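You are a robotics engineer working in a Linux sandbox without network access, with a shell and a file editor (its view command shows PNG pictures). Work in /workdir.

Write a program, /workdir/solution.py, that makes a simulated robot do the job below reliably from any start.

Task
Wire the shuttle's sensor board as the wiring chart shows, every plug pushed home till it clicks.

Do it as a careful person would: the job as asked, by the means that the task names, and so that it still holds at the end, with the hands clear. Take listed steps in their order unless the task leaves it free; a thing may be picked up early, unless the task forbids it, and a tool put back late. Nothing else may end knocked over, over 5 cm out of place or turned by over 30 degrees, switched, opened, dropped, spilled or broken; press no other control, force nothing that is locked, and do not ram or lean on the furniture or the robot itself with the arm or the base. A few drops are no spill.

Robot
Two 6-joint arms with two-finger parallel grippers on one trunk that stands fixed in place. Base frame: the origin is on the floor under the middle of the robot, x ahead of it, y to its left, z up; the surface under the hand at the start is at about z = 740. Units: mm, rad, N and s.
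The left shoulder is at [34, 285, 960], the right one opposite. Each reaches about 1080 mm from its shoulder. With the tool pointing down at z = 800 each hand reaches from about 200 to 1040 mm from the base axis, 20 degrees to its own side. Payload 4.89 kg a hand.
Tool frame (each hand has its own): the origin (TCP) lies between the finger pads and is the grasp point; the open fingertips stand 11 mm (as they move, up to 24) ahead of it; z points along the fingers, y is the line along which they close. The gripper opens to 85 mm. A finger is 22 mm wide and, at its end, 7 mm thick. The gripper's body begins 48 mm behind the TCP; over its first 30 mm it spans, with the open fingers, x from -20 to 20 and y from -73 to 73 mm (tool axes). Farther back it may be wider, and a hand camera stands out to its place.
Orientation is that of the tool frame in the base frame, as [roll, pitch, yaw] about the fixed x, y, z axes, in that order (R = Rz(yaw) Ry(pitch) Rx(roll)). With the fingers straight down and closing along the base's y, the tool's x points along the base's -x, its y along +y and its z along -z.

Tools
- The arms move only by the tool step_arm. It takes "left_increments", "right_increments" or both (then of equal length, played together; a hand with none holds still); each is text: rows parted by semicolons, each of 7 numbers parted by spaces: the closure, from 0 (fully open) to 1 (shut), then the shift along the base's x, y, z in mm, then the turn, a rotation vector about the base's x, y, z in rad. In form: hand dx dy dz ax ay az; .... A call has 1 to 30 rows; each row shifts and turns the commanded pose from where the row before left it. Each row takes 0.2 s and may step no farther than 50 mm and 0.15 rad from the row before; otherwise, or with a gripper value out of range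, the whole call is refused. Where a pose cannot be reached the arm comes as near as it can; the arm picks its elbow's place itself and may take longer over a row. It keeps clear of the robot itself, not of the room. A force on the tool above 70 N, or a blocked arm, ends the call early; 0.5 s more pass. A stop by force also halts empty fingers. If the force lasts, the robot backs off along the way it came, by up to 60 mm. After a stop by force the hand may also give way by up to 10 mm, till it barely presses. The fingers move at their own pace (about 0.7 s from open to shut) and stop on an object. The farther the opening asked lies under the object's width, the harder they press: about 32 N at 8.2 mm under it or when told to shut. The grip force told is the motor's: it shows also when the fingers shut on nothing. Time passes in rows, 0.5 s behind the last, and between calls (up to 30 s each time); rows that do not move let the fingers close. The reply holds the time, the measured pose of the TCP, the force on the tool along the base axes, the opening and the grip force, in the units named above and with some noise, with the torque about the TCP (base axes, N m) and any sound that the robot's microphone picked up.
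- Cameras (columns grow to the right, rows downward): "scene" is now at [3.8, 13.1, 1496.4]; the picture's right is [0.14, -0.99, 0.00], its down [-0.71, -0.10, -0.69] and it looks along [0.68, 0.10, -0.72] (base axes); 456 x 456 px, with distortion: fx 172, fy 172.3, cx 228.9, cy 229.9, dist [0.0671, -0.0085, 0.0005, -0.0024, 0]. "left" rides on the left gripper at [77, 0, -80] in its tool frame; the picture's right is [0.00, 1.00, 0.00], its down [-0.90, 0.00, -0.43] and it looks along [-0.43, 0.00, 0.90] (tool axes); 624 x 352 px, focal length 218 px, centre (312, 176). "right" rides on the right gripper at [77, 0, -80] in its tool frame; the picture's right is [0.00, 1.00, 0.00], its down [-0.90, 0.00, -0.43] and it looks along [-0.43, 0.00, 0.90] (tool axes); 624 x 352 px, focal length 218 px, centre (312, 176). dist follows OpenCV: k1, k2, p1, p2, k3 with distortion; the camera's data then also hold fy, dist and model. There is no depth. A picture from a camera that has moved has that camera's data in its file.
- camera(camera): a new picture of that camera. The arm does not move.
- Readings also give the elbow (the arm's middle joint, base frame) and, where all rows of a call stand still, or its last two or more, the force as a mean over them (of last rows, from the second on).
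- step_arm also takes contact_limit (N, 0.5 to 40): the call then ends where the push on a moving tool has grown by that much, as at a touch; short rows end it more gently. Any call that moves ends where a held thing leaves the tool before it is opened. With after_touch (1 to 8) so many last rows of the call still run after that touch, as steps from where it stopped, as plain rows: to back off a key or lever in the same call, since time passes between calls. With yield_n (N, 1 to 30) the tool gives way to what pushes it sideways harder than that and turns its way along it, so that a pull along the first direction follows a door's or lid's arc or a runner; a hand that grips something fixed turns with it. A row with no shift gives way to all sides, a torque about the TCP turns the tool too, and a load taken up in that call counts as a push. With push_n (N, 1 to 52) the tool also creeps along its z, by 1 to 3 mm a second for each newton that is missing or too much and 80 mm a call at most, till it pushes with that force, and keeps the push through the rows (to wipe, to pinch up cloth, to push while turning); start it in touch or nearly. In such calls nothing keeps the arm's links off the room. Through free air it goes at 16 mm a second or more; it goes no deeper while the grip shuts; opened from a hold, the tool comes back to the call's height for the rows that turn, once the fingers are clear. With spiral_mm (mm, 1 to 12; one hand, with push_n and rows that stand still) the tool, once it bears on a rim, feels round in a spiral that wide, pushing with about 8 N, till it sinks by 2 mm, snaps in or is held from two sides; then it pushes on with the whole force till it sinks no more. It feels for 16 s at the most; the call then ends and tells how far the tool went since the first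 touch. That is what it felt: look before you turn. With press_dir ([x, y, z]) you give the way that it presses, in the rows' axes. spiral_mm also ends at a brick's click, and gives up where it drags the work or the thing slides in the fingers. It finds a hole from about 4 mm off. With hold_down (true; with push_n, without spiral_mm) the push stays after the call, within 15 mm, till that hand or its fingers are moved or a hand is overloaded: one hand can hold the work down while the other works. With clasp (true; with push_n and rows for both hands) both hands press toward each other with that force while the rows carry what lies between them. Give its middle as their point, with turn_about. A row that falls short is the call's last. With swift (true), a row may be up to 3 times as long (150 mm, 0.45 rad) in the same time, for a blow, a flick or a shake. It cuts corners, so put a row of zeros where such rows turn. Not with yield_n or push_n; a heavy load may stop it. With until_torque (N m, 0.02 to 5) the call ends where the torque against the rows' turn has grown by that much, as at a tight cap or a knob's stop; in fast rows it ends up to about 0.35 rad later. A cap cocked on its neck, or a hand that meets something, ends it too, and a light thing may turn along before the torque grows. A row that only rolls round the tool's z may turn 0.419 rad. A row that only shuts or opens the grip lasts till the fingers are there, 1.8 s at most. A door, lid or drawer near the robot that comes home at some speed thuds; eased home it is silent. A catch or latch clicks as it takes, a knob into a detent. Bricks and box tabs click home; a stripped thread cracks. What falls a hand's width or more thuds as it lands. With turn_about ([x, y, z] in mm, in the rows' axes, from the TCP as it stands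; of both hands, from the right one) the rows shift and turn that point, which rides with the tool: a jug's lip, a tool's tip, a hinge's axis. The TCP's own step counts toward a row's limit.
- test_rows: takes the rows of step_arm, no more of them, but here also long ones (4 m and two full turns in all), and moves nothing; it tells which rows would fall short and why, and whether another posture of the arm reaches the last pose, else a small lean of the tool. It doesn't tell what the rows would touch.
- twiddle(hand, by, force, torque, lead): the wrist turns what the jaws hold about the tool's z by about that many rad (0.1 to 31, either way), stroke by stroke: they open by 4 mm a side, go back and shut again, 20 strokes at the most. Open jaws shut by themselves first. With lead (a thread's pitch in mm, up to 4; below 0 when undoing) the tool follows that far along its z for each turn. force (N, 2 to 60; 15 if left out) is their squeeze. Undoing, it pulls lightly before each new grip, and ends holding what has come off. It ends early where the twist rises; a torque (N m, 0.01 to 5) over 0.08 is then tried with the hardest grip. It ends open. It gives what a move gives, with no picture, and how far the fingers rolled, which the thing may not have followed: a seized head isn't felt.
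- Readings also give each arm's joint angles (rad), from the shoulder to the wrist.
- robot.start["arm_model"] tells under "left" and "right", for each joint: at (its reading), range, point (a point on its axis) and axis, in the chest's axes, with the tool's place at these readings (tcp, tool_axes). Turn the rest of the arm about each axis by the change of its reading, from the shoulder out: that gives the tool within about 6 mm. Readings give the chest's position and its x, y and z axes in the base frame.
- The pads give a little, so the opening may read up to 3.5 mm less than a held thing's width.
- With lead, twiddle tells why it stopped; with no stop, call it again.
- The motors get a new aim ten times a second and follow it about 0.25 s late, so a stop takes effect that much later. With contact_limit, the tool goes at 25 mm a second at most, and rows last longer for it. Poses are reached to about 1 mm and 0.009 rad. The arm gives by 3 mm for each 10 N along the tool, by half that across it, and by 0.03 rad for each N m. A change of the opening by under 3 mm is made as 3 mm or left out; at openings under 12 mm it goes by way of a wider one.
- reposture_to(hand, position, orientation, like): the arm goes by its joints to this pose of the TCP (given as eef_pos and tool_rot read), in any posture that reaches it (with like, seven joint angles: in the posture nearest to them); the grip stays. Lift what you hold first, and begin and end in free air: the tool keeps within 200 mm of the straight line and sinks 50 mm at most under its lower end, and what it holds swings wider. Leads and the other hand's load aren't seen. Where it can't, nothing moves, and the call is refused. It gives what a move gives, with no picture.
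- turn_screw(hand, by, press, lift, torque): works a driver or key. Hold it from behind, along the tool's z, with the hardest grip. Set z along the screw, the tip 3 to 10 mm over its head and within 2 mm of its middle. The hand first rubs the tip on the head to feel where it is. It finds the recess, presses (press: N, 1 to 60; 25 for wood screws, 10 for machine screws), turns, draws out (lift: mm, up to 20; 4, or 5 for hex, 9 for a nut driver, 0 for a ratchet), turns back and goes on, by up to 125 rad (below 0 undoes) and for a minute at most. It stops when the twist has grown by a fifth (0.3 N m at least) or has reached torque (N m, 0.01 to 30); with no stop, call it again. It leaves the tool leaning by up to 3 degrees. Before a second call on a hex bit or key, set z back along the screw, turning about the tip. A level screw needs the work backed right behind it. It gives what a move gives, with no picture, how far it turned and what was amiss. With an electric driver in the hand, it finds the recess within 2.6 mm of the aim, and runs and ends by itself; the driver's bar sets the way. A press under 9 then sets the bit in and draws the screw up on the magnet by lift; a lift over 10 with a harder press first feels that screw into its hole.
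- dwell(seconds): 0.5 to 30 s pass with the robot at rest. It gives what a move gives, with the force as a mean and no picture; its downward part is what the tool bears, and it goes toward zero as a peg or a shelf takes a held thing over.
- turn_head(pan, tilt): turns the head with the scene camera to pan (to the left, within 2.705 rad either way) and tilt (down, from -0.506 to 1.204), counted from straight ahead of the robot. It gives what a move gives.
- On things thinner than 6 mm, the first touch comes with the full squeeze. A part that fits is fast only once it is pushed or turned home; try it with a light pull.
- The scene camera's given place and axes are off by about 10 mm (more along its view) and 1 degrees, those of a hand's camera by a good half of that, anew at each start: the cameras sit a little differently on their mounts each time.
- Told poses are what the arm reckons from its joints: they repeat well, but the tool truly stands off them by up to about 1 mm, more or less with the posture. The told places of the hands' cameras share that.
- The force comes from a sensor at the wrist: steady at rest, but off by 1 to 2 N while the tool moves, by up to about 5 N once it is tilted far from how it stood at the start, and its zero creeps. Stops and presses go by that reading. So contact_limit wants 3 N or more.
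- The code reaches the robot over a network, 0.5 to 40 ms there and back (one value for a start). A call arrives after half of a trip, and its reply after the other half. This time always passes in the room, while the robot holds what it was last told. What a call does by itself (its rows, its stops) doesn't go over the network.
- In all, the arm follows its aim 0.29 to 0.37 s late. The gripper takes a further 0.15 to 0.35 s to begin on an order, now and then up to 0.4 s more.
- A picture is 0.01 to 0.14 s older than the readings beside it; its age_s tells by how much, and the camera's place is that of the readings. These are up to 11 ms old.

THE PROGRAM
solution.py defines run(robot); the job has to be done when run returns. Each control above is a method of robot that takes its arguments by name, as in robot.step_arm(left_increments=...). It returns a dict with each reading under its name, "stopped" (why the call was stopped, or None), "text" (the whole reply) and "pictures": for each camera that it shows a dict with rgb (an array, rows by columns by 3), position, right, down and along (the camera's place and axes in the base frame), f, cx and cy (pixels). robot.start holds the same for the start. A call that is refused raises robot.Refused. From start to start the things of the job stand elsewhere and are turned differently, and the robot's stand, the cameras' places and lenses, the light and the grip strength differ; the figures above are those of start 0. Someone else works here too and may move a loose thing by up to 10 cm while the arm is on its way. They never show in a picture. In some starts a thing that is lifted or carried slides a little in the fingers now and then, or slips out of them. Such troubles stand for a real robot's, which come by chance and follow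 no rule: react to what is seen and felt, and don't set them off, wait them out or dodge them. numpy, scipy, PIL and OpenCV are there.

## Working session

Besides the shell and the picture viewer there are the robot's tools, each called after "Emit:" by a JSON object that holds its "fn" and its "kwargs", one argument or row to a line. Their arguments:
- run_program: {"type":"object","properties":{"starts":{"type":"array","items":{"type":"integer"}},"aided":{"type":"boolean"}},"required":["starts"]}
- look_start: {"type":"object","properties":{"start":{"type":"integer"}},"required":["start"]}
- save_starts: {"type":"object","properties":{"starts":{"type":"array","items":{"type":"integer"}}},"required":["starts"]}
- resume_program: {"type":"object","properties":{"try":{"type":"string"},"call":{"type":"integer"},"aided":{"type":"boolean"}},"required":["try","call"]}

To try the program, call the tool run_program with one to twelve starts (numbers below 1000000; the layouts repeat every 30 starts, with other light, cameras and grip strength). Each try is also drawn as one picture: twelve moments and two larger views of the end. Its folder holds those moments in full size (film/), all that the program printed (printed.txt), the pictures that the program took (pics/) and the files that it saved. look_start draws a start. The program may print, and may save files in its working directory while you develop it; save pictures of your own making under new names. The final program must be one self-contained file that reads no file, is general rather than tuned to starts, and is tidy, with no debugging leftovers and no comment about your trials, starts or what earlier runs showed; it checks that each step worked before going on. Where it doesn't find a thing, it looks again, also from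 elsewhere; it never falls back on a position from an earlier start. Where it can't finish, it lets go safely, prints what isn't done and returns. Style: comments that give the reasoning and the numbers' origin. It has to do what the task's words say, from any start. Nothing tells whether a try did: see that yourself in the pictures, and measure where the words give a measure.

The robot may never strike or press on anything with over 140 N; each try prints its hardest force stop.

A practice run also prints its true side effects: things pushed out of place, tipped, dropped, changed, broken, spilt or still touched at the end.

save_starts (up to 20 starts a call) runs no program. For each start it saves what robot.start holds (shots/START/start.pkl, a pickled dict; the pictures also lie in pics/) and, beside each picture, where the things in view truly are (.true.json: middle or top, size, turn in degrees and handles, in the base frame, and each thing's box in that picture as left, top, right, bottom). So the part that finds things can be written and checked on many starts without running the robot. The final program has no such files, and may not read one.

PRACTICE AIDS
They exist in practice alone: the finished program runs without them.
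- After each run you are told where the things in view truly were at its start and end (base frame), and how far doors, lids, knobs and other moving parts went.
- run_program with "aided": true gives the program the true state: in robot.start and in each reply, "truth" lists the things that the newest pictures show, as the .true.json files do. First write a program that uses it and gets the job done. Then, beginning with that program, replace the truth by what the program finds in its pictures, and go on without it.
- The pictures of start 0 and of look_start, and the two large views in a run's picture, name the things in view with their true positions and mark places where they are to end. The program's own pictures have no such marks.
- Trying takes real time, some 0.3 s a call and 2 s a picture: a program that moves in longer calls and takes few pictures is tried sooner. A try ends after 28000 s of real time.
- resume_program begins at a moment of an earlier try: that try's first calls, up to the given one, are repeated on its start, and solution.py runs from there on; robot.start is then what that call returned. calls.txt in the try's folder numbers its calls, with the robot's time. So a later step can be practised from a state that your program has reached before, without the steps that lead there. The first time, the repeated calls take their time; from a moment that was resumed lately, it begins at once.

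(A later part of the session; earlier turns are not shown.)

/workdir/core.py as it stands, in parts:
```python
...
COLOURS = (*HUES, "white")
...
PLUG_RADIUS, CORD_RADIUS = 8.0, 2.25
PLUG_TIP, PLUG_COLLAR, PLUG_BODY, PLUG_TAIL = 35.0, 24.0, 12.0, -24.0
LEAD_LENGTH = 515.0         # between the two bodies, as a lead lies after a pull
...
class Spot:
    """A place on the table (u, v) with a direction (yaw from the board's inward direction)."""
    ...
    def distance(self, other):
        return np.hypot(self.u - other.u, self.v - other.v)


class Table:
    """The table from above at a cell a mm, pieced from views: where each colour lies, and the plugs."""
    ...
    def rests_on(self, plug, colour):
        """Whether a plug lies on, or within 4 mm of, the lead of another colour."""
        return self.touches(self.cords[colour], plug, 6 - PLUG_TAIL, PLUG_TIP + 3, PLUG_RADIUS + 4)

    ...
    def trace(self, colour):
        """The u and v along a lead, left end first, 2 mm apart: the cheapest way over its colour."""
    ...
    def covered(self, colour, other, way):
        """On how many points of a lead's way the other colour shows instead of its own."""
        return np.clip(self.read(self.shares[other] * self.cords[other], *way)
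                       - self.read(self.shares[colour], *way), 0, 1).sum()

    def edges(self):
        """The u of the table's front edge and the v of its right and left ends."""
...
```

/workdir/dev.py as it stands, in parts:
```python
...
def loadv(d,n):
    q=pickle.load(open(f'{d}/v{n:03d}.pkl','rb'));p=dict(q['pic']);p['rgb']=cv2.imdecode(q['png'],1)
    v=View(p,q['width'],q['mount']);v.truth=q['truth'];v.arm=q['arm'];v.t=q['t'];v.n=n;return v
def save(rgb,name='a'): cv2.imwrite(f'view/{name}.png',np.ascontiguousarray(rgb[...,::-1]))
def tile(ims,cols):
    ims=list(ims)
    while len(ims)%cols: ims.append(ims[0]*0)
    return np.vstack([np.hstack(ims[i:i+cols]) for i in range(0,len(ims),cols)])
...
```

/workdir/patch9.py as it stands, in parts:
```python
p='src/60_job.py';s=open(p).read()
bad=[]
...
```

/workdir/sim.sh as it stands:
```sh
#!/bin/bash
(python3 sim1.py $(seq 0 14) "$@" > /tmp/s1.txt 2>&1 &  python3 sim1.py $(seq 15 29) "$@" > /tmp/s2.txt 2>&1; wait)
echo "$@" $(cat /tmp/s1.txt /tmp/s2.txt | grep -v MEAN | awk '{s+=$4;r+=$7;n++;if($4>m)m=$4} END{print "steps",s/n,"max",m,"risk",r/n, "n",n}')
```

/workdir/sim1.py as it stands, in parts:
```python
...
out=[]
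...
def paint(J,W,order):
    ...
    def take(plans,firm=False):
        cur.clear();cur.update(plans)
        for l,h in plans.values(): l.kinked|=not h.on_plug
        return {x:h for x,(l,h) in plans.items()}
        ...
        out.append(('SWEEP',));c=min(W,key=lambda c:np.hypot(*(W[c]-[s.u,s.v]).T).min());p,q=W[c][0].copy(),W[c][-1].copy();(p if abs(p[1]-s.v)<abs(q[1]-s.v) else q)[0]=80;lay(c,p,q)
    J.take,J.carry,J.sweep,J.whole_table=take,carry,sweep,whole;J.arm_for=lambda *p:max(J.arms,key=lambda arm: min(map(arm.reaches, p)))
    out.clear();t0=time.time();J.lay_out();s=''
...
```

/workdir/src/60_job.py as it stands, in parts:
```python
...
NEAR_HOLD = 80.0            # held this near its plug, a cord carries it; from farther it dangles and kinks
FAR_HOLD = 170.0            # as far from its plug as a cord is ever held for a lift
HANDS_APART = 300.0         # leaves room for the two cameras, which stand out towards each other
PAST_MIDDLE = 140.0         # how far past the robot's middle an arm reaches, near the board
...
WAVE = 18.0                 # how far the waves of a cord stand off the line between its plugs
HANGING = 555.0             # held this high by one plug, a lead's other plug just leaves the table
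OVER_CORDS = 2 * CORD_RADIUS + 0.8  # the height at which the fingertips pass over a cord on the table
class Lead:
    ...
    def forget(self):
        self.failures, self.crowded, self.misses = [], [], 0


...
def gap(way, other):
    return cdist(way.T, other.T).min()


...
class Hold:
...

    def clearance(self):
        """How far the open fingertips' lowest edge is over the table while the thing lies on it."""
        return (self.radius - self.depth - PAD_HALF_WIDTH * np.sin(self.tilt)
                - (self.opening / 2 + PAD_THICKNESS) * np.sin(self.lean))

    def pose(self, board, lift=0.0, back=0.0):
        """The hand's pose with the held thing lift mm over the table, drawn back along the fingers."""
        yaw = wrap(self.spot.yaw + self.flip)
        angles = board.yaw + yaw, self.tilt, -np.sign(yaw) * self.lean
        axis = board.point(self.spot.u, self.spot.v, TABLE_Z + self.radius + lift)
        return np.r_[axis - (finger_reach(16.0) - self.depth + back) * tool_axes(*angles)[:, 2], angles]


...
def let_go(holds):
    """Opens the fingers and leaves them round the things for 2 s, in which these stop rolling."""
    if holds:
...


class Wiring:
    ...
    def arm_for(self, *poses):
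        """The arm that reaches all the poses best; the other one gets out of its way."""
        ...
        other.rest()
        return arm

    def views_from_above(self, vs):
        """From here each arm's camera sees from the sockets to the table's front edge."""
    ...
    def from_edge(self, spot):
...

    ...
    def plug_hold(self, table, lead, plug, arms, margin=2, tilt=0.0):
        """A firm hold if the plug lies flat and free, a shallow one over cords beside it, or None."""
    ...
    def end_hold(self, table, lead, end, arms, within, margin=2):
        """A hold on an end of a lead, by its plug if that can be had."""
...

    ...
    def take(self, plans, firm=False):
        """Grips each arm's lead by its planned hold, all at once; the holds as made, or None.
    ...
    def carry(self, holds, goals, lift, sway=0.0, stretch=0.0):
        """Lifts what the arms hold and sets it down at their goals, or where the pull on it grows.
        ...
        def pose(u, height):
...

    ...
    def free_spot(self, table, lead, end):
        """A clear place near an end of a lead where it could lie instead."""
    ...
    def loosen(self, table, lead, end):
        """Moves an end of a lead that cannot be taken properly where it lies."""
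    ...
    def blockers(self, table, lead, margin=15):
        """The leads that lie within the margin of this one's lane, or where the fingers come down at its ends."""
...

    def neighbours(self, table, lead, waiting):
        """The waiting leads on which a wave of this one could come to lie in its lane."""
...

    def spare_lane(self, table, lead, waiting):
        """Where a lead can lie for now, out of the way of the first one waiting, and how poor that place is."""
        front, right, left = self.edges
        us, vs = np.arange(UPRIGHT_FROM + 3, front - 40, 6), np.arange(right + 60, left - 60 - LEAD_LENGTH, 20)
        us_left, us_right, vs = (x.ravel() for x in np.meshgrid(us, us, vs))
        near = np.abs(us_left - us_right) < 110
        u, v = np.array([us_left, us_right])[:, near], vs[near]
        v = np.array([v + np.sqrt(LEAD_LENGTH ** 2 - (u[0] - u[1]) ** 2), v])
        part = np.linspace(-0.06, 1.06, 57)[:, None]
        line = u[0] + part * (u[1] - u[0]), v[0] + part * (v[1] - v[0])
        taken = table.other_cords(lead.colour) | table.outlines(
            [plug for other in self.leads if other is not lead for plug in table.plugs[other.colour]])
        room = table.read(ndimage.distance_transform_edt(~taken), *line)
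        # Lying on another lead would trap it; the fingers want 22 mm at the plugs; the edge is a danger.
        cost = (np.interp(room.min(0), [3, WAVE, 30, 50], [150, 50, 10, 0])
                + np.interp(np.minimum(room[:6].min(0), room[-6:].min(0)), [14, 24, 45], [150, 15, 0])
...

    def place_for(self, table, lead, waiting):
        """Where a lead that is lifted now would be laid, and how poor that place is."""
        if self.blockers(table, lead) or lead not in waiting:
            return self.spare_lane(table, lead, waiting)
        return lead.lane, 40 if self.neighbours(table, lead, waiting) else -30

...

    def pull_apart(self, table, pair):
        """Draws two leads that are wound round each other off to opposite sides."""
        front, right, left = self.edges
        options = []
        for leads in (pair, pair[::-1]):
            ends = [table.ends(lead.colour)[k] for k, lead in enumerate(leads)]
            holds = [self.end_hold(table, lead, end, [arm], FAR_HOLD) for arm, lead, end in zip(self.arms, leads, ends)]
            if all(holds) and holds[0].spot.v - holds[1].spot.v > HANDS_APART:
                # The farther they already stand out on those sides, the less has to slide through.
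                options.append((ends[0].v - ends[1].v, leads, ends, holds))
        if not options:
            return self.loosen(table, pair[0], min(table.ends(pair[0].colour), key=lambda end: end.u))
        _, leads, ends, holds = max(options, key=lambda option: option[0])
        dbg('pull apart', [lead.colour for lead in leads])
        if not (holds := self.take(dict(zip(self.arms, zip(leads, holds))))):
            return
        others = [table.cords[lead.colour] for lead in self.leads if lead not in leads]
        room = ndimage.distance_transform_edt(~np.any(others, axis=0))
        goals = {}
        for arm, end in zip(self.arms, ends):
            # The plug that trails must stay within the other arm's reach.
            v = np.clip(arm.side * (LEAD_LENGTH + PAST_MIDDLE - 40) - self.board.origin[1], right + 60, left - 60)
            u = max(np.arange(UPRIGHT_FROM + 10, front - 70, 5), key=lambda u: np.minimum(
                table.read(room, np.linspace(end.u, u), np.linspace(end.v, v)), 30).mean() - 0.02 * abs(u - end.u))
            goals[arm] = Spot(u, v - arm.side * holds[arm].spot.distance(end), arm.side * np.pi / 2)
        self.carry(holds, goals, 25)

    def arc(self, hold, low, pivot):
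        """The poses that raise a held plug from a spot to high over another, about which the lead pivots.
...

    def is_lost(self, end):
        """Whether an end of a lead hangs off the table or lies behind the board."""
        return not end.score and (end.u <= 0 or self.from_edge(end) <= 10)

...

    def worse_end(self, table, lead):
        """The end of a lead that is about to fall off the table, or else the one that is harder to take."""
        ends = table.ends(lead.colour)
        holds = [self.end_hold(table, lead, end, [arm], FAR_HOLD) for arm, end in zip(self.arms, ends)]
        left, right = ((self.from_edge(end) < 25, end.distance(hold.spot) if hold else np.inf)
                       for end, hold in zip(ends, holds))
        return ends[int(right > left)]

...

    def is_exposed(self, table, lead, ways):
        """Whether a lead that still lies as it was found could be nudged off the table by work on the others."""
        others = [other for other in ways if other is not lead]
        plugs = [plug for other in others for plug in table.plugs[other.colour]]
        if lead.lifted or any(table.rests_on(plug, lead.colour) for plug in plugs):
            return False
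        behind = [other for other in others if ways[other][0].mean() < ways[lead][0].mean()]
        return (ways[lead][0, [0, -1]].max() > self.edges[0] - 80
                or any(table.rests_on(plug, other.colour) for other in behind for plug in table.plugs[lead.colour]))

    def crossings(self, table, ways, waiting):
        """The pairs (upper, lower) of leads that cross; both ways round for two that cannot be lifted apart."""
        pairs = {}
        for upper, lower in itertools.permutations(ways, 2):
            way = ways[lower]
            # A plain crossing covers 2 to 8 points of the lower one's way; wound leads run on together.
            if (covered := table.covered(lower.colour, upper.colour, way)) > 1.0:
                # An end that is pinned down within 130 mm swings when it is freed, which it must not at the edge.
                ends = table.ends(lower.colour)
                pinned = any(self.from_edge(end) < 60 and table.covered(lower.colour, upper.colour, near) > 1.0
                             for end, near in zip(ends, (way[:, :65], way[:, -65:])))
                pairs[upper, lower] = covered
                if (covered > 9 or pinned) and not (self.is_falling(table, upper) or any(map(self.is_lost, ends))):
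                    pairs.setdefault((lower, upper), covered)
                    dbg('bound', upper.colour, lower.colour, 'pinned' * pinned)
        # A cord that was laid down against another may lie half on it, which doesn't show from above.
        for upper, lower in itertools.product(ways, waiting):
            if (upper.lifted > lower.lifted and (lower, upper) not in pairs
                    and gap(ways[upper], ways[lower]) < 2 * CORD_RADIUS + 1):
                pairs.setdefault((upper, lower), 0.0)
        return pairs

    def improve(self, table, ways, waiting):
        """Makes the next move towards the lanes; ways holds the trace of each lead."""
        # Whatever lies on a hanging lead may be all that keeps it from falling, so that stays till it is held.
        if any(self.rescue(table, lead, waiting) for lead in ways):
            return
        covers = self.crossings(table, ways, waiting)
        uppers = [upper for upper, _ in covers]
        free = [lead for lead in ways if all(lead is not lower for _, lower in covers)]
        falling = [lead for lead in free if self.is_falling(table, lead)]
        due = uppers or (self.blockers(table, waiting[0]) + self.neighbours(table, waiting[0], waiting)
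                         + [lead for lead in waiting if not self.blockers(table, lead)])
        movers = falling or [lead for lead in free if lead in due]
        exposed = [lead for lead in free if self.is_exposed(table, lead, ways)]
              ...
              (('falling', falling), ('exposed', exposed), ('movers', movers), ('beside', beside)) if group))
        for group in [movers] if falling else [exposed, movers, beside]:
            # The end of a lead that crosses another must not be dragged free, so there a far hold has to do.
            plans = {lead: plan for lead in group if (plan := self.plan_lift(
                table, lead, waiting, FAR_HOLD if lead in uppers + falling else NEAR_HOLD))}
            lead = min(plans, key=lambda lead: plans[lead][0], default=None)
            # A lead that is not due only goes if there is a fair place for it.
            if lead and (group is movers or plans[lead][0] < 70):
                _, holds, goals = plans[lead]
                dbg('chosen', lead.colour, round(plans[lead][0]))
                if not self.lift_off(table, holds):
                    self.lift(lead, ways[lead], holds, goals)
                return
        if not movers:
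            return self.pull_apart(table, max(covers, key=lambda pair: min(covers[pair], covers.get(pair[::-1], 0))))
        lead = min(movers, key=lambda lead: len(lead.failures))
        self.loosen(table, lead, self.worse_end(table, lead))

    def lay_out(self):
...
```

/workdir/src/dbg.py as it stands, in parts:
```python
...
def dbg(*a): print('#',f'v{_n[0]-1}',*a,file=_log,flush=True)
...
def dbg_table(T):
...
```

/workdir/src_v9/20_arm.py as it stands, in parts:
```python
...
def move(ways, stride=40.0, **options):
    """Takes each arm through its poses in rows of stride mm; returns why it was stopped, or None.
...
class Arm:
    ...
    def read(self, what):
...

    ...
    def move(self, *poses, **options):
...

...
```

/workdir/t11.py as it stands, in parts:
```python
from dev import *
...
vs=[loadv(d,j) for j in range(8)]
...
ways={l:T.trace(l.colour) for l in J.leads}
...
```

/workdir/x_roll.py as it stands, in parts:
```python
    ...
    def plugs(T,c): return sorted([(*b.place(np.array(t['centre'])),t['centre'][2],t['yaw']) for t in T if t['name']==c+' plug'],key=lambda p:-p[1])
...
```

View /workdir/view/a.png

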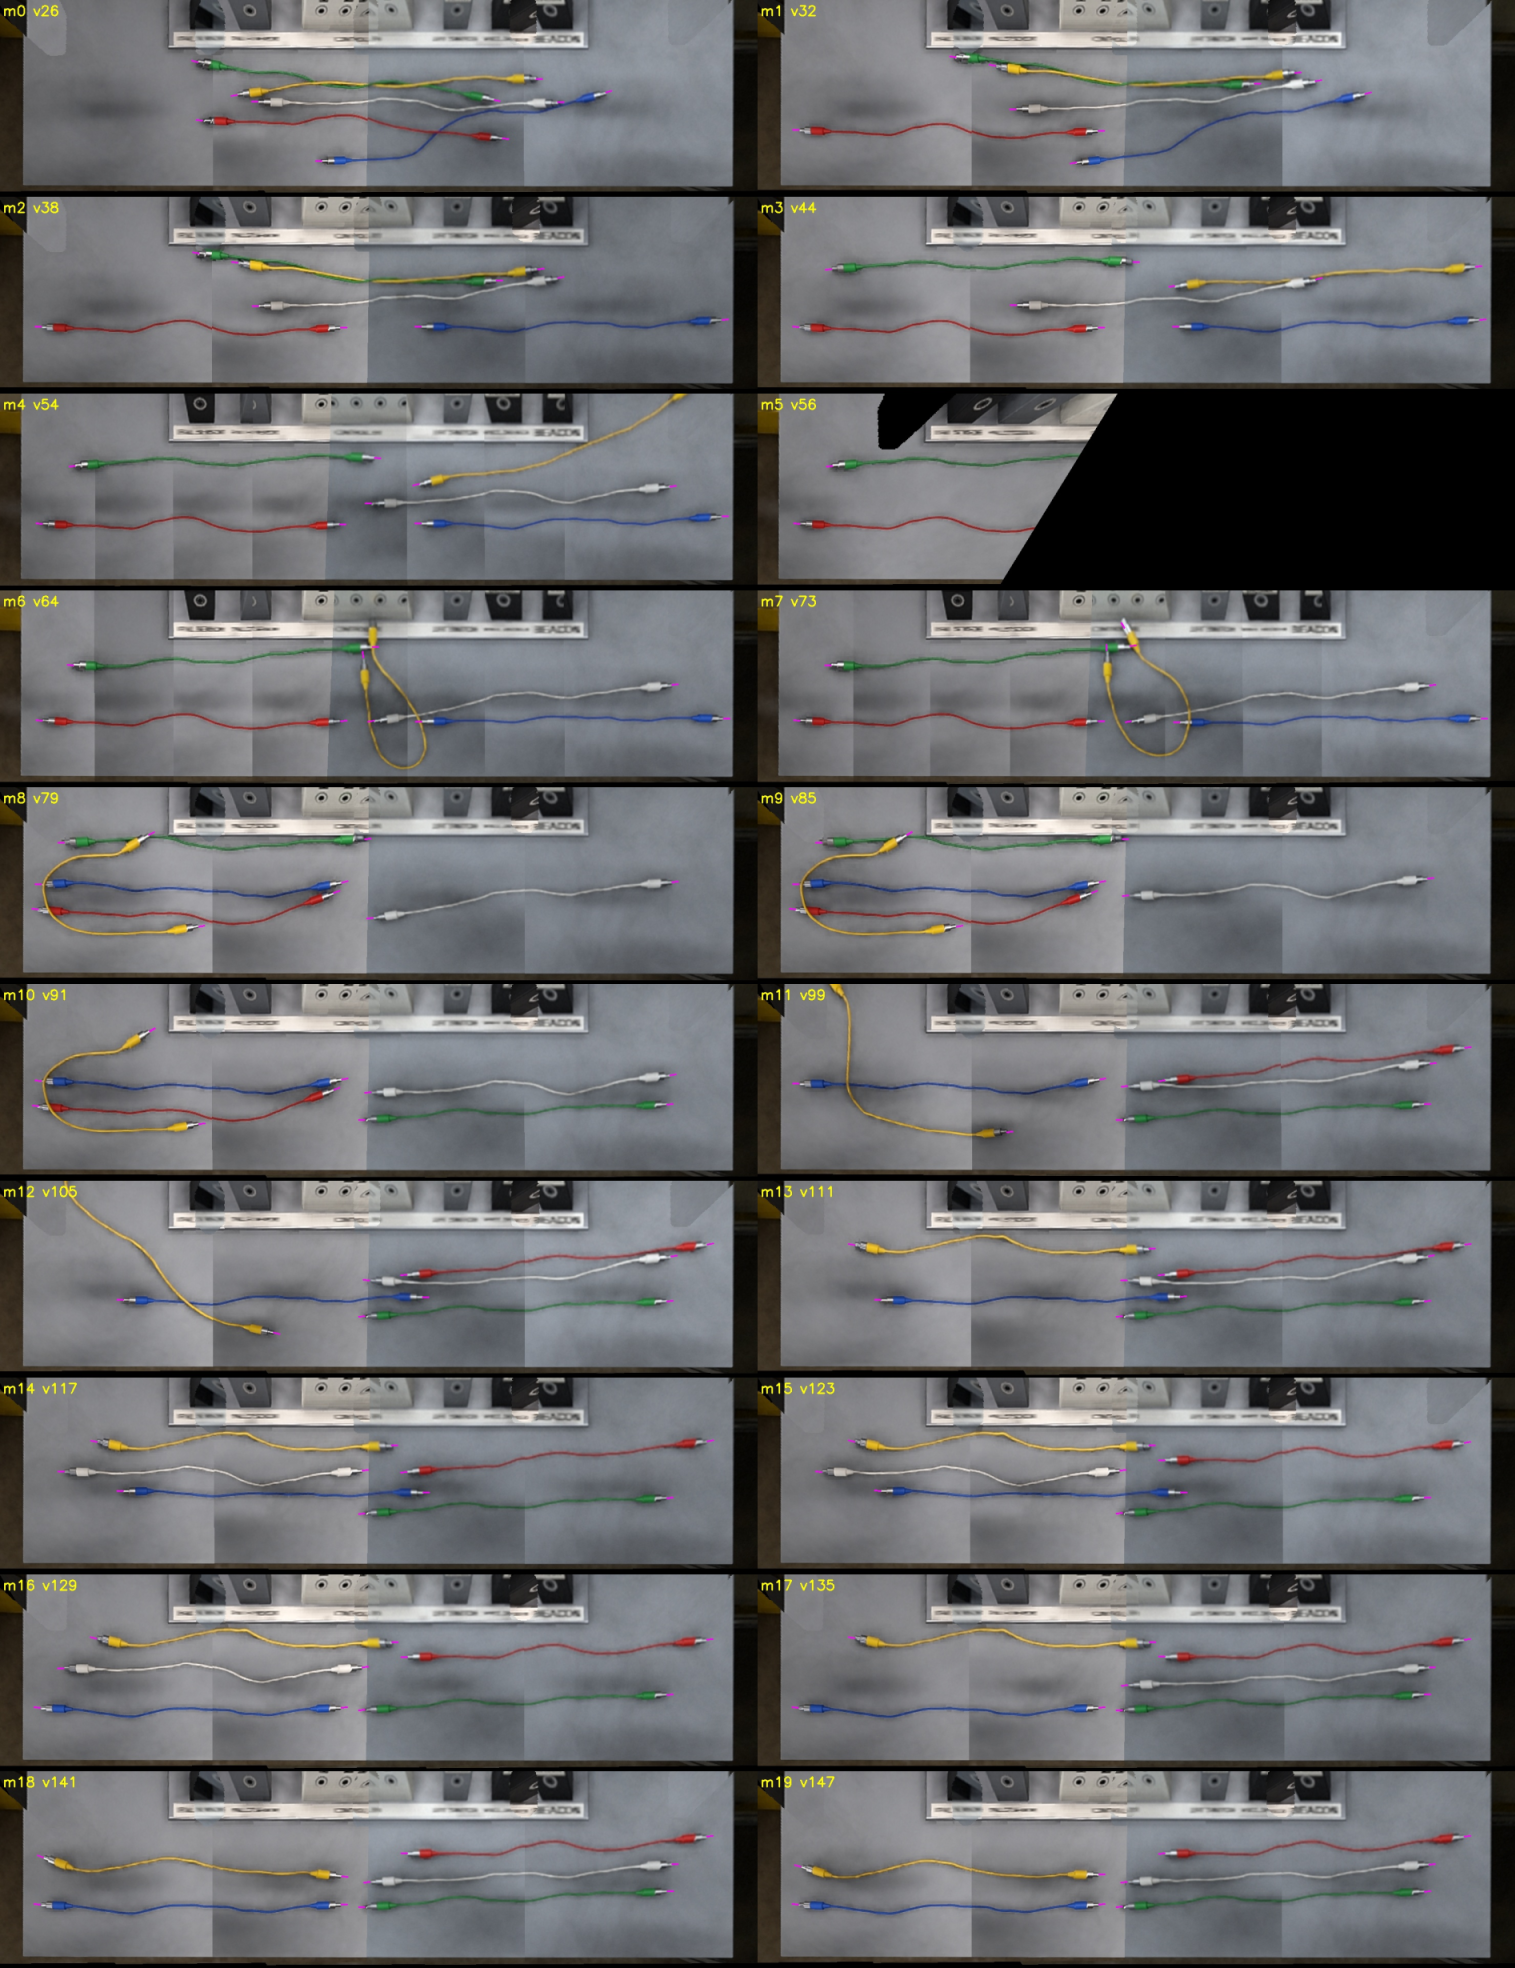

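```bash
cd /workdir && cp -r src src_v9b && python - <<'EOF'
p='src/60_job.py'
s=open(p).read()
def sub(a,b):
    global s
    assert s.count(a)==1,(a,s.count(a))
    s=s.replace(a,b)
def between(a,b,new):
    global s
    i,j=s.index(a),s.index(b)
    s=s[:i]+new+s[j:]

sub('''    def spare_lane(self, table, lead, waiting):
''','''    def within_reach(self, vs, backs):
        """Whether each arm reaches what lies so many mm back along the cord from its plug at these v."""
        return np.all([(back == 0) | (arm.side * (v + self.board.origin[1]) - back > -PAST_MIDDLE)
                       for arm, v, back in zip(self.arms, vs, backs)], axis=0)

    def spare_lane(self, table, lead, waiting, backs):
''')
sub('''        near = np.abs(us_left - us_right) < 110
        u, v = np.array([us_left, us_right])[:, near], vs[near]
''','''        keep = (np.abs(us_left - us_right) < 110) & self.within_reach((vs + LEAD_LENGTH, vs), backs)
        u, v = np.array([us_left, us_right])[:, keep], vs[keep]
''')
between('    def place_for(self','    def pull_apart(self','''    def place_for(self, table, lead, waiting, backs):
        """Where a lead that is held so far back from its ends would be laid, and how poor that place is."""
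        if (self.blockers(table, lead) or lead not in waiting
                or not self.within_reach([end.v for end in lead.lane], backs)):
            return self.spare_lane(table, lead, waiting, backs)
        return lead.lane, 40 if self.neighbours(table, lead, waiting) else -30

    def plan_lift(self, table, lead, waiting, within):
        """The cost of lifting a lead within so many mm of both ends, the arms' plans and its goals, or None."""
        ends = table.ends(lead.colour)
        holds = [self.end_hold(table, lead, end, [arm], within) for arm, end in zip(self.arms, ends)]
        if not all(holds) or holds[0].spot.distance(holds[1].spot) < HANDS_APART:
            return None
        goals, cost = self.place_for(table, lead, waiting, [hold.back_from(end) for hold, end in zip(holds, ends)])
        if not goals:
            return None
        cost += sum(20 * (not hold.on_plug) + 20 * (not hold.firm) for hold in holds)
        for hold, goal in zip(holds, goals):
            # Turned the long way round, an end would put a loop in its cord.
            if abs(hold.spot.yaw - goal.yaw) > np.pi:
                hold.flip = np.pi
        return cost, {arm: (lead, hold) for arm, hold in zip(self.arms, holds)}, goals

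    def note_lift(self, lead, goals):
        lead.lifted = 1 + max(other.lifted for other in self.leads)
        lead.times_laid += goals is lead.lane
        lead.times_parked += goals is not lead.lane
        lead.forget()

    def lift(self, lead, way, holds, goals):
        """Lifts a lead that is held at both ends and lays it straight between the goals."""
        self.note_lift(lead, goals)
        # How much of the lead hangs beyond each hand. Along a cord that is less sure, so 10 mm are
        # added, and the hands never stretch it.
        at = [2.0 * np.hypot(way[0] - holds[arm].spot.u, way[1] - holds[arm].spot.v).argmin() for arm in self.arms]
        beyond = np.array([at[0], 2.0 * way.shape[1] - at[1]]) * [not holds[arm].on_plug for arm in self.arms]
        if beyond.any():
            beyond *= max(LEAD_LENGTH - (at[1] - at[0]) + 10, 0) / beyond.sum()
        goals = {arm: Spot(*goal.at(-back), goal.yaw) for arm, goal, back in zip(self.arms, goals, beyond)}
        # A kinked lead springs off to one side when it is let go. Drawn 20 mm longer than it lies,
        # it is pulled with some 7 N, which takes the kink out.
        stretch = 10.0 * (lead.kinked and not beyond.any())
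        lead.kinked &= not stretch
        # The sagging middle and a dangling plug have to pass over the other leads. The stiff cord holds
        # that plug some 45 mm out; the hands move to above it, so that it neither drags nor curls under.
        self.carry(holds, goals, max(80, beyond.max() + 40), np.maximum(beyond - 45, 0) @ [1, -1], stretch)

    def take_other_end(self, lead, holds, near):
        """Adds to one arm's hold on a lead the other arm's, on its plug near a spot; the table as that arm saw it."""
        other, = (arm for arm in self.arms if arm not in holds)
        table = Table(self.board, self.views_from_above({other: near.v}), self.edges)
        dbg_table(table)
        for plug in table.plugs[lead.colour]:
            if len(holds) == 1 and plug.distance(near) < 130 and (hold := self.plug_hold(table, lead, plug, [other])):
                holds.update(self.take({other: (lead, hold)}) or {})
        return table

    def lift_off(self, table, plans, waiting):
        """Moves a plug off a lead on which it rests near the front edge; False if neither plug does.

        The grip alone can set that lead rolling, so the other hand holds its far end meanwhile.
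        """
        for k, (arm, helper) in enumerate((self.arms, self.arms[::-1])):
            lead, hold = plans[arm]
            for under in self.leads:
                if (under is not lead and hold.on_plug and hold.spot.u > self.edges[0] - 110
                        and table.rests_on(hold.spot, under.colour)
                        and (guard := self.end_hold(table, under, table.ends(under.colour)[1 - k], [helper], FAR_HOLD))
                        and guard.spot.distance(hold.spot) > HANDS_APART):
                    dbg('lift off', lead.colour, under.colour)
                    if holds := self.take({arm: (lead, hold), helper: (under, guard)}):
                        clear = Spot(*self.free_spot(table, lead, hold.spot), arm.side * np.pi / 2)
                        self.carry({arm: holds.pop(arm)}, {arm: clear}, 25)
                        self.secure(table, under, holds, hold.spot, waiting)
                    return True
        return False

    def secure(self, table, lead, holds, freed, waiting):
        """Takes a lead away from the edge, by the hand that holds it and the one that has just freed it at a spot.

        Let go where it is, it could unwind and roll off, unless some other lead still lies on it.
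        """
        (arm, hold), = holds.items()
        kept, loose = table.ends(lead.colour)[::arm.side]
        way = table.trace(lead.colour)
        rest = way[:, np.hypot(way[0] - freed.u, way[1] - freed.v) > PLUG_TIP + 10]
        if any(table.covered(lead.colour, other.colour, rest) > 1.0 for other in self.leads):
            dbg('secure: trapped')
            return let_go(holds)
        now = self.take_other_end(lead, holds, loose)
        for colour in COLOURS:
            table.cords[colour] |= now.cords[colour]
        goals, _ = self.place_for(table, lead, waiting, [hold.back_from(kept), 0.0][::arm.side])
        dbg('secure', len(holds), goals)
        if len(holds) == 2 and goals:
            self.lift(lead, way, holds, goals)
        elif len(holds) == 2 or any(plug.distance(loose) < 130 and self.from_edge(plug) > 25
                                    for plug in now.plugs[lead.colour]):
            let_go(holds)
        else:
            self.hoist(table, lead, holds, kept, Spot(self.edges[0], (kept.v + loose.v) / 2, 0.0), waiting)

''')
between('    def is_lost(self','    def worse_end(self','''    def hoist(self, table, lead, holds, kept, lost, waiting):
        """Draws a lead up by the one hand that holds it, and lowers it till the other hand can take the lost end."""
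        (arm, hold), = holds.items()
        other, = (other for other in self.arms if other is not arm)
        places, _ = self.place_for(table, lead, waiting, [LEAD_LENGTH, 0.0][::arm.side])
        if not places:
            return let_go(holds)
        self.note_lift(lead, places)
        lead.kinked = True
        goals = dict(zip(self.arms, places))
        goals[arm] = Spot(*goals[arm].at(-hold.back_from(kept)), goals[arm].yaw)
        dbg('hoist', lead.colour, lost, hold, list(goals.values()))
        other.rest()
        arm.move(*self.arc(hold, hold.spot, lost), *self.arc(hold, goals[arm], goals[other])[:2:-1],
                 stride=20, contact_limit=12)
        self.take_other_end(lead, holds, goals[other])
        self.carry({arm: hold.at(goals[arm]) for arm, hold in holds.items()}, goals, 60,
                   stretch=10.0 * (len(holds) == 2 and hold.on_plug))

    def rescue(self, table, lead, waiting):
        """Hoists a lead that hangs off the table, runs behind the board or lies doubled up; False if it can't be."""
        ends = table.ends(lead.colour)
        for kept, lost in (ends, ends[::-1]):
            gone = not lost.score and (lost.u <= 0 or self.from_edge(lost) <= 10)
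            if (kept.score and (gone or kept.distance(lost) < HANDS_APART)
                    and (hold := self.end_hold(table, lead, kept, self.arms, NEAR_HOLD)) and not hold.flip):
                arm = self.arm_for(hold.pose(self.board), self.arc(hold, hold.spot, lost)[-1])
                if holds := self.take({arm: (lead, hold)}):
                    self.hoist(table, lead, holds, kept, lost, waiting)
                return True
        return False

''')
sub('''    def is_exposed(self''','''    def is_hanging(self, table, lead):
        return any(not end.score and self.from_edge(end) <= 10 for end in table.ends(lead.colour))

    def is_exposed(self''')
sub('''                ends = table.ends(lower.colour)
                pinned = any(self.from_edge(end) < 60 and table.covered(lower.colour, upper.colour, near) > 1.0
                             for end, near in zip(ends, (way[:, :65], way[:, -65:])))
''','''                pinned = any(self.from_edge(end) < 60 and table.covered(lower.colour, upper.colour, near) > 1.0
                             for end, near in zip(table.ends(lower.colour), (way[:, :65], way[:, -65:])))
''')
sub("any(map(self.is_lost, ends))):","self.is_hanging(table, lower)):")
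sub('''        # A cord that was laid down against another may lie half on it, which doesn't show from above.
        for upper, lower in itertools.product(ways, waiting):
            if (upper.lifted > lower.lifted and (lower, upper) not in pairs
                    and gap(ways[upper], ways[lower]) < 2 * CORD_RADIUS + 1):
''','''        # A cord that was laid down against another, or across a pin, may lie on it without that showing.
        for upper, lower in itertools.product(ways, ways):
            pins = [plug.at(np.arange(0, PLUG_TIP, 2)) for plug in table.plugs[lower.colour]]
            if (upper.lifted > lower.lifted and lower in waiting and (lower, upper) not in pairs
                    and gap(ways[upper], np.hstack([ways[lower], *pins])) < 2 * CORD_RADIUS + 1):
'''.replace('product(ways, ways)','product(ways, waiting)').replace(' and lower in waiting',''))
sub('''        if any(self.rescue(table, lead, waiting) for lead in ways):
''','''        if any(self.rescue(table, lead, waiting) for lead in ways if self.is_hanging(table, lead)):
''')
sub('''                _, holds, goals = plans[lead]
                dbg('chosen', lead.colour, round(plans[lead][0]))
                if not self.lift_off(table, holds):
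                    self.lift(lead, ways[lead], holds, goals)
''','''                _, planned, goals = plans[lead]
                dbg('chosen', lead.colour, round(plans[lead][0]))
                if not self.lift_off(table, planned, waiting) and (holds := self.take(planned)):
                    self.lift(lead, ways[lead], holds, goals)
''')
sub('''        self.loosen(table, lead, self.worse_end(table, lead))
''','''        if not self.rescue(table, lead, waiting):
            self.loosen(table, lead, self.worse_end(table, lead))
''')
sub('''    def clearance(self):''','''    def back_from(self, end):
        """How far back along its lead from an end this hold is, with 10 mm for the cord's bends."""
        return 0.0 if self.on_plug else self.spot.distance(end) + 10

    def clearance(self):''')
open(p,'w').write(s)
EOF
python final.py; ./build.sh src/dbg.py; python t11.py; grep -n "def move" -A22 src/20_arm.py | head -5
```

```text
unused def run
1761 lines
lanes {'yellow': [(145,575,1.51), (175,60,-1.63)], 'blue': [(70,535,1.51), (100,20,-1.63)], 'green': [(207,-50,1.63), (177,-565,-1.51)], 'white': [(154,-60,1.63), (124,-575,-1.51)], 'red': [(100,-130,1.63), (70,-645,-1.51)]}
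TAKE [('left', 'yellow', plug(203,162,-0.41)/d2.7r0.00)]
(np.float64(305.0), np.float64(-726.0), np.float64(658.0)) [(309,199,2.81), (203,162,-0.41)]
24:def move(ways, stride=40.0, **options):
25-    """Takes each arm through its poses in rows of stride mm; returns why it was stopped, or None.
26-
27-    The angles change as numbers, so the wrist never takes the way round through its stop.
28-    """
```

```bash
cd /workdir && python - <<'EOF'
s=open('sim1.py').read()
s=s.replace("cur.clear();cur.update(plans)","cur.update(plans)")
s=s.replace("    J.take,J.carry,","""    def toe(lead,holds,near):
        other,=(x for x in J.arms if x not in holds);T=paint(J,W,order)
        for p in T.plugs[lead.colour]:
            if len(holds)==1 and p.distance(near)<130 and (h:=J.plug_hold(T,lead,p,[other])): holds.update(take({other:(lead,h)}))
        return T
    J.take_other_end=toe;core.let_go=lambda h:out.append(('LETGO',));J.hoist=lambda *a:out.append(('HOIST',))
    J.take,J.carry,""")
open('sim1.py','w').write(s)
EOF
time ./sim.sh; cat /tmp/s1.txt /tmp/s2.txt | cut -c1-200
```

```text
steps 9.4 max 13 risk 14.9667 n 30
0 y0 39 8 steps 0.5s 10.9  r(207,207|-158) b(219,219|582) w g(81,129|580) r g b y
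1 y0 41 11 steps 0.5s 14.3  b(147,129|-155) LOOSEN SWEEP w(207,207|585) LOOSEN S y(261,261|-35) g(75,81|545) r g b w y
2 y0 90 9 steps 0.5s 10.1  b(207,207|562) g(213,213|-78) y(75,75|482) r w g y(135,141|582) b y
3 y0 89 7 steps 0.5s 10.2  b(231,231|562) g(105,105|502) w y(147,141|582) r g b
4 y0 40 9 steps 0.5s 8.0  r(195,201|582) b(201,201|-98) w g(87,123|581) r y b(219,219|562) g b
5 y0 89 10 steps 0.5s 25.6  BOUND b(195,195|-158) BOUND PULL A w r(165,171|582) y(219,219|562) r y b(201,225|581) g b
6 y0 40 12 steps 0.5s 26.0  r(189,189|584) w(81,141|460) b(147,129|-156) LOOSEN SWEEP y(201,201|-36) g(237,237|564) r y b(195,189|-156) w b g
7 y0 41 9 steps 0.5s 13.8  r(177,195|563) b(195,183|-157) w g(81,129|581) r y b(201,225|582) g b
8 y0 40 7 steps 0.5s 19.1  b(231,231|583) LIFT O SECURE r(261,261|-17) g w y b r
9 y0 39 9 steps 0.5s 9.1  w b(153,153|580) g(117,117|520) y(75,75|560) r g y(207,207|580) b y
10 y0 41 10 steps 0.6s 19.9  LIFT O SECURE w(219,201|583) b(207,195|-157) g(105,123|583) y(75,75|523) r w y b(201,225|582) g b
11 y0 40 9 steps 0.5s 15.0  y(189,81|552) LIFT O SECURE r(81,111|-158) b(201,201|-77) w(183,135|221) r w y b g
12 y0 -61 8 steps 0.6s 8.9  g(99,123|581) w b(159,165|562) r g y(213,213|582) b y
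13 y0 40 8 steps 0.5s 11.8  r(135,129|-158) b(195,213|582) y(117,105|482) r w y g b
14 y0 40 11 steps 0.6s 9.8  b(93,105|483) r w b(93,129|582) r(171,189|583) r LOOSEN b S y LOOSEN SWEEP g
MEAN [14.158  9.133] [11.798  9.   ]
15 y0 39 9 steps 0.5s 15.3  b(231,231|581) g(153,153|-159) y(105,75|500) w(159,135|580) r g w y b
16 y0 -60 8 steps 0.5s 15.0  b(237,237|582) y(81,75|582) g(129,123|582) w r g y b
17 y0 91 10 steps 0.5s 8.8  BOUND PULL A r(207,207|562) b(213,213|-78) g(99,117|562) w r y b(201,225|581) g b
18 y0 40 8 steps 0.5s 7.3  LIFT O SECURE b(219,219|582) BOUND PULL A g w b y(117,135|562) r y
19 y0 139 13 steps 0.5s 22.5  LIFT O SECURE LETGO LIFT O SECURE LETGO r(111,135|540) LOOSEN SWEEP BOUND LOOSEN SWEEP g(108,117|-272) S g(261,261|-99) y(141,117|-160) r b y g w
20 y0 39 10 steps 0.5s 18.1  r(195,201|581) b(201,201|-59) g(105,99|481) w y(147,147|581) r y b(201,225|580) g b
21 y0 89 8 steps 0.5s 18.3  w g(99,123|562) y(75,75|483) LIFT O SECURE b(237,237|563) r y g b
22 y0 141 12 steps 0.5s 14.1  b(183,165|550) LOOSEN SWEEP BOUND PULL A w(75,75|470) g(147,135|-90) y(123,117|550) r g w y(225,213|570) b y
23 y0 -60 9 steps 0.5s 11.6  BOUND b(225,225|562) BOUND w(219,219|-78) BOUND PULL A y(141,117|-159) r y w g b
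24 y0 40 10 steps 0.5s 12.2  BOUND r(201,207|583) BOUND b(201,195|-157) BOUND PULL A w y(147,111|482) r y b(207,225|583) g b
25 y0 40 10 steps 0.5s 17.7  r(189,189|564) b(195,171|-157) w g(81,123|562) y(231,231|-76) r y b(213,225|584) g b
26 y0 90 11 steps 0.5s 30.0  BOUND r(195,195|562) y(76,81|-221) g(81,75|502) S y(129,105|581) r b(195,195|582) g w y(117,141|561) b y
27 y0 -11 10 steps 0.5s 14.7  BOUND b(201,165|560) BOUND PULL A w y(75,81|481) r LOOSEN S g y(231,231|-159) b y
28 y0 -10 9 steps 0.5s 23.1  r(93,117|582) g(225,165|-161) y(87,75|-77) y(201,183|563) r b g w y
29 y0 90 8 steps 0.5s 7.8  w b(147,147|562) g(99,105|482) r g y(201,201|582) b y
MEAN [15.755  9.667] [14.977 10.   ]
real	1m20.074s
user	2m35.479s
sys	0m3.149s
```

```bash
cd /workdir && python - <<'EOF'
p='src/60_job.py'
s=open(p).read()
def sub(a,b):
    global s
    assert s.count(a)==1,(a,s.count(a))
    s=s.replace(a,b)
sub('''        Let go where it is, it could unwind and roll off, unless some other lead still lies on it.
''','''        Let go where it is, it could roll off, unless it lies well in or under some other lead.
''')
sub('''        if any(table.covered(lead.colour, other.colour, rest) > 1.0 for other in self.leads):
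''','''        if (max(kept.u, loose.u) < self.edges[0] - ROLL
                or any(table.covered(lead.colour, other.colour, rest) > 1.0 for other in self.leads)):
''')
sub("ways[lead][0, [0, -1]].max() > self.edges[0] - 80","ways[lead][0, [0, -1]].max() > self.edges[0] - ROLL")
sub('''HANGING = 555.0 ''','''ROLL = 80.0                 # about as far as a nudged plug rolls
HANGING = 555.0 ''')
open(p,'w').write(s)
EOF
python final.py; ./build.sh src/dbg.py; (python3 sim1.py 8 10 11 > /tmp/s1.txt 2>&1 & python3 sim1.py 18 19 21 > /tmp/s2.txt 2>&1; wait); cat /tmp/s1.txt /tmp/s2.txt | cut -c1-200
for r in 616 617 621 622 625; do echo "== $r"; grep '^#' runs/040_start$r/log.txt | grep -E "loosen|GRIP|SPIRAL|connect|both|touched|pushed -?[0-9]+ 0 \[ *-[3-9]" | cut -c1-130; done
```

```text
unused def run
1763 lines
8 y0 40 10 steps 0.8s 15.3  b(231,231|583) LIFT O SECURE LETGO g(159,117|-159) w(99,129|582) y(75,87|483) r y g w b
10 y0 41 11 steps 1.1s 20.9  LIFT O SECURE LETGO r(198,183|468) LIFT O SECURE b(231,225|323) w g(135,141|583) y(75,75|543) S r b(201,201|583) g y(129,141|583) b
11 y0 40 10 steps 1.0s 15.2  y(189,81|552) LIFT O SECURE LETGO b(201,201|-37) r(81,111|-158) w(153,141|103) r w y b g
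MEAN [17.169 10.333] [15.334 10.   ]
18 y0 40 8 steps 0.8s 7.3  LIFT O SECURE b(219,219|582) BOUND PULL A g w b y(117,135|562) r y
19 y0 139 13 steps 1.0s 22.5  LIFT O SECURE LETGO LIFT O SECURE LETGO r(111,135|540) LOOSEN SWEEP BOUND LOOSEN SWEEP g(108,117|-272) S g(261,261|-99) y(141,117|-160) r b y g w
21 y0 89 8 steps 1.0s 18.3  w g(99,123|562) y(75,75|483) LIFT O SECURE b(237,237|563) r y g b
MEAN [16.033  9.667] [18.273  8.   ]
== 616
# v76 both yellow 2 [0.2, 0.2]
# v80 both blue 2 [0.2, 0.2]
# v82 SPIRAL 0.0 1 [21.912 -1.05   0.382] [-6.3  1.9  1.5]
# v82 pushed 305 0 [-7.599 -0.44   0.082] [-1.  -0.7 -1. ] True
# v82 SPIRAL 305.09082698114264 1 [23.601 -1.141  0.582] [-1.5 -0.2  0.8]
# v84 both green 2 [0.2, 0.2]
# v88 both white 0 []
# v89 connect white -80 (125,-69,1.53) plug(125,-69,1.53)/d4.8r0.00
# v91 connect white -290 (64,-527,-1.51) plug(64,-527,-1.51)/d4.8r0.00
# v92 GRIP FAILED [(0.0, 0.0)]
# v96 both red 1 [0.2]
# v97 connect red -40 (105,-135,1.67) plug(105,-135,1.67)/d4.8r0.00
# v99 connect red -390 (34,-465,-1.21) None
# v99 loosen red (34,-465,-1.21)
# v101 connect red -390 (76,-462,-0.90) plug(76,-462,-0.90)/d4.8r0.00
== 617
# v82 both yellow 1 [0.2]
# v83 connect yellow 80 (170,63,-1.67) plug(170,63,-1.67)/d4.8r0.00
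# v85 connect yellow 200 (120,524,1.45) plug(120,524,1.45)/d4.8r0.00
# v87 touched stopped in row 6 (left hand): the force  [array([ 0.28 , -0.972,  3.842])]
# v87 GRIP FAILED [(24.0, 24.1)]
# v89 connect yellow 200 (101,524,1.49) plug(101,524,1.49)/d2.7r0.00
# v89 loosen yellow (101,524,1.49)
# v90 touched stopped in row 6 (left hand): the force  [array([0.055, 0.037, 0.84 ])]
# v91 connect yellow 200 (137,511,1.47) plug(137,511,1.47)/d4.8r0.00
# v94 both blue 1 [0.2]
# v95 connect blue 0 (128,25,-1.72) plug(128,25,-1.72)/d4.8r0.00
# v97 connect blue 305 (176,435,1.64) plug(176,435,1.64)/d4.8r0.00
# v100 both green 2 [0.2, 0.2]
# v104 both white 2 [0.2, 0.2]
# v108 both red 2 [0.2, 0.2]
== 621
# v74 loosen green (78,583,1.47)
# v105 both yellow 1 [0.2]
# v106 connect yellow 80 (171,61,-1.67) plug(171,61,-1.67)/d4.8r0.00
# v108 connect yellow 200 (145,529,1.58) plug(145,529,1.58)/d4.8r0.00
# v111 both blue 1 [0.2]
# v112 connect blue 0 (101,22,-1.59) plug(101,22,-1.59)/d4.8r0.00
# v114 connect blue 305 (134,442,1.51) plug(134,442,1.51)/d4.8r0.00
# v118 both green 2 [0.2, 0.2]
# v122 both white 2 [0.2, 0.2]
# v126 both red 2 [0.2, 0.2]
# v128 pushed -40 0 [-3.552  0.206 -2.158] [-1.4  1.  -0.4] True
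# v128 SPIRAL -40.0 1 [22.448  0.376  2.542] [-1.9  0.9  1.2]
== 622
# v72 touched stopped in row 6 (right hand): the force [array([ 0.313, -0.561, -1.26 ]), array([ 0.489, -0.325, -1.16 ])]
# v114 both yellow 1 [0.2]
# v115 connect yellow 80 (175,63,-1.61) plug(175,63,-1.61)/d4.8r0.00
# v117 connect yellow 200 (167,520,1.54) plug(167,520,1.54)/d4.8r0.00
# v120 both blue 1 [0.2]
# v121 connect blue 0 (95,19,-1.63) plug(95,19,-1.63)/d4.8r0.00
# v123 connect blue 305 (5,423,1.05) None
# v123 loosen blue (5,423,1.05)
# v125 connect blue 305 (68,409,0.93) plug(68,409,0.93)/d3.0r0.10
# v128 both green 2 [0.2, 0.2]
# v132 both white 2 [0.2, 0.2]
# v136 both red 2 [0.2, 0.2]
== 625
# v88 both yellow 1 [0.2]
# v89 connect yellow 80 (176,61,-1.61) plug(176,61,-1.61)/d4.8r0.00
# v91 connect yellow 200 (131,515,1.34) plug(131,515,1.34)/d4.8r0.00
# v94 both blue 2 [0.2, 0.2]
# v98 both green 2 [0.2, 0.2]
# v102 both white 1 [0.2]
# v103 connect white -80 (151,-72,1.63) plug(151,-72,1.63)/d4.8r0.00
# v105 connect white -290 (71,-523,-1.29) plug(71,-523,-1.29)/d2.7r0.00
# v105 loosen white (71,-523,-1.29)
# v107 connect white -290 (112,-516,-1.32) plug(112,-516,-1.32)/d4.8r0.00
# v110 both red 2 [0.2, 0.2]
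```

```bash
cd /workdir && ls runs/040_start616/film; python - <<'EOF'
import cv2,numpy as np,glob
from dev import *
ims=[]
for s in (616,627):
    d=f'runs/040_start{s}';n=len(glob.glob(d+'/v*.pkl'))
    ims+=[loadv(d,n-2).rgb[::-1,::-1],loadv(d,n-1).rgb[::-1,::-1]]
save(tile(ims,2))
EOF
```

```text
00_0s.png
01_38s.png
02_62s.png
03_108s.png
04_170s.png
05_230s.png
06_334s.png
07_416s.png
08_598s.png
09_833s.png
10_925s.png
11_1028s.png
```

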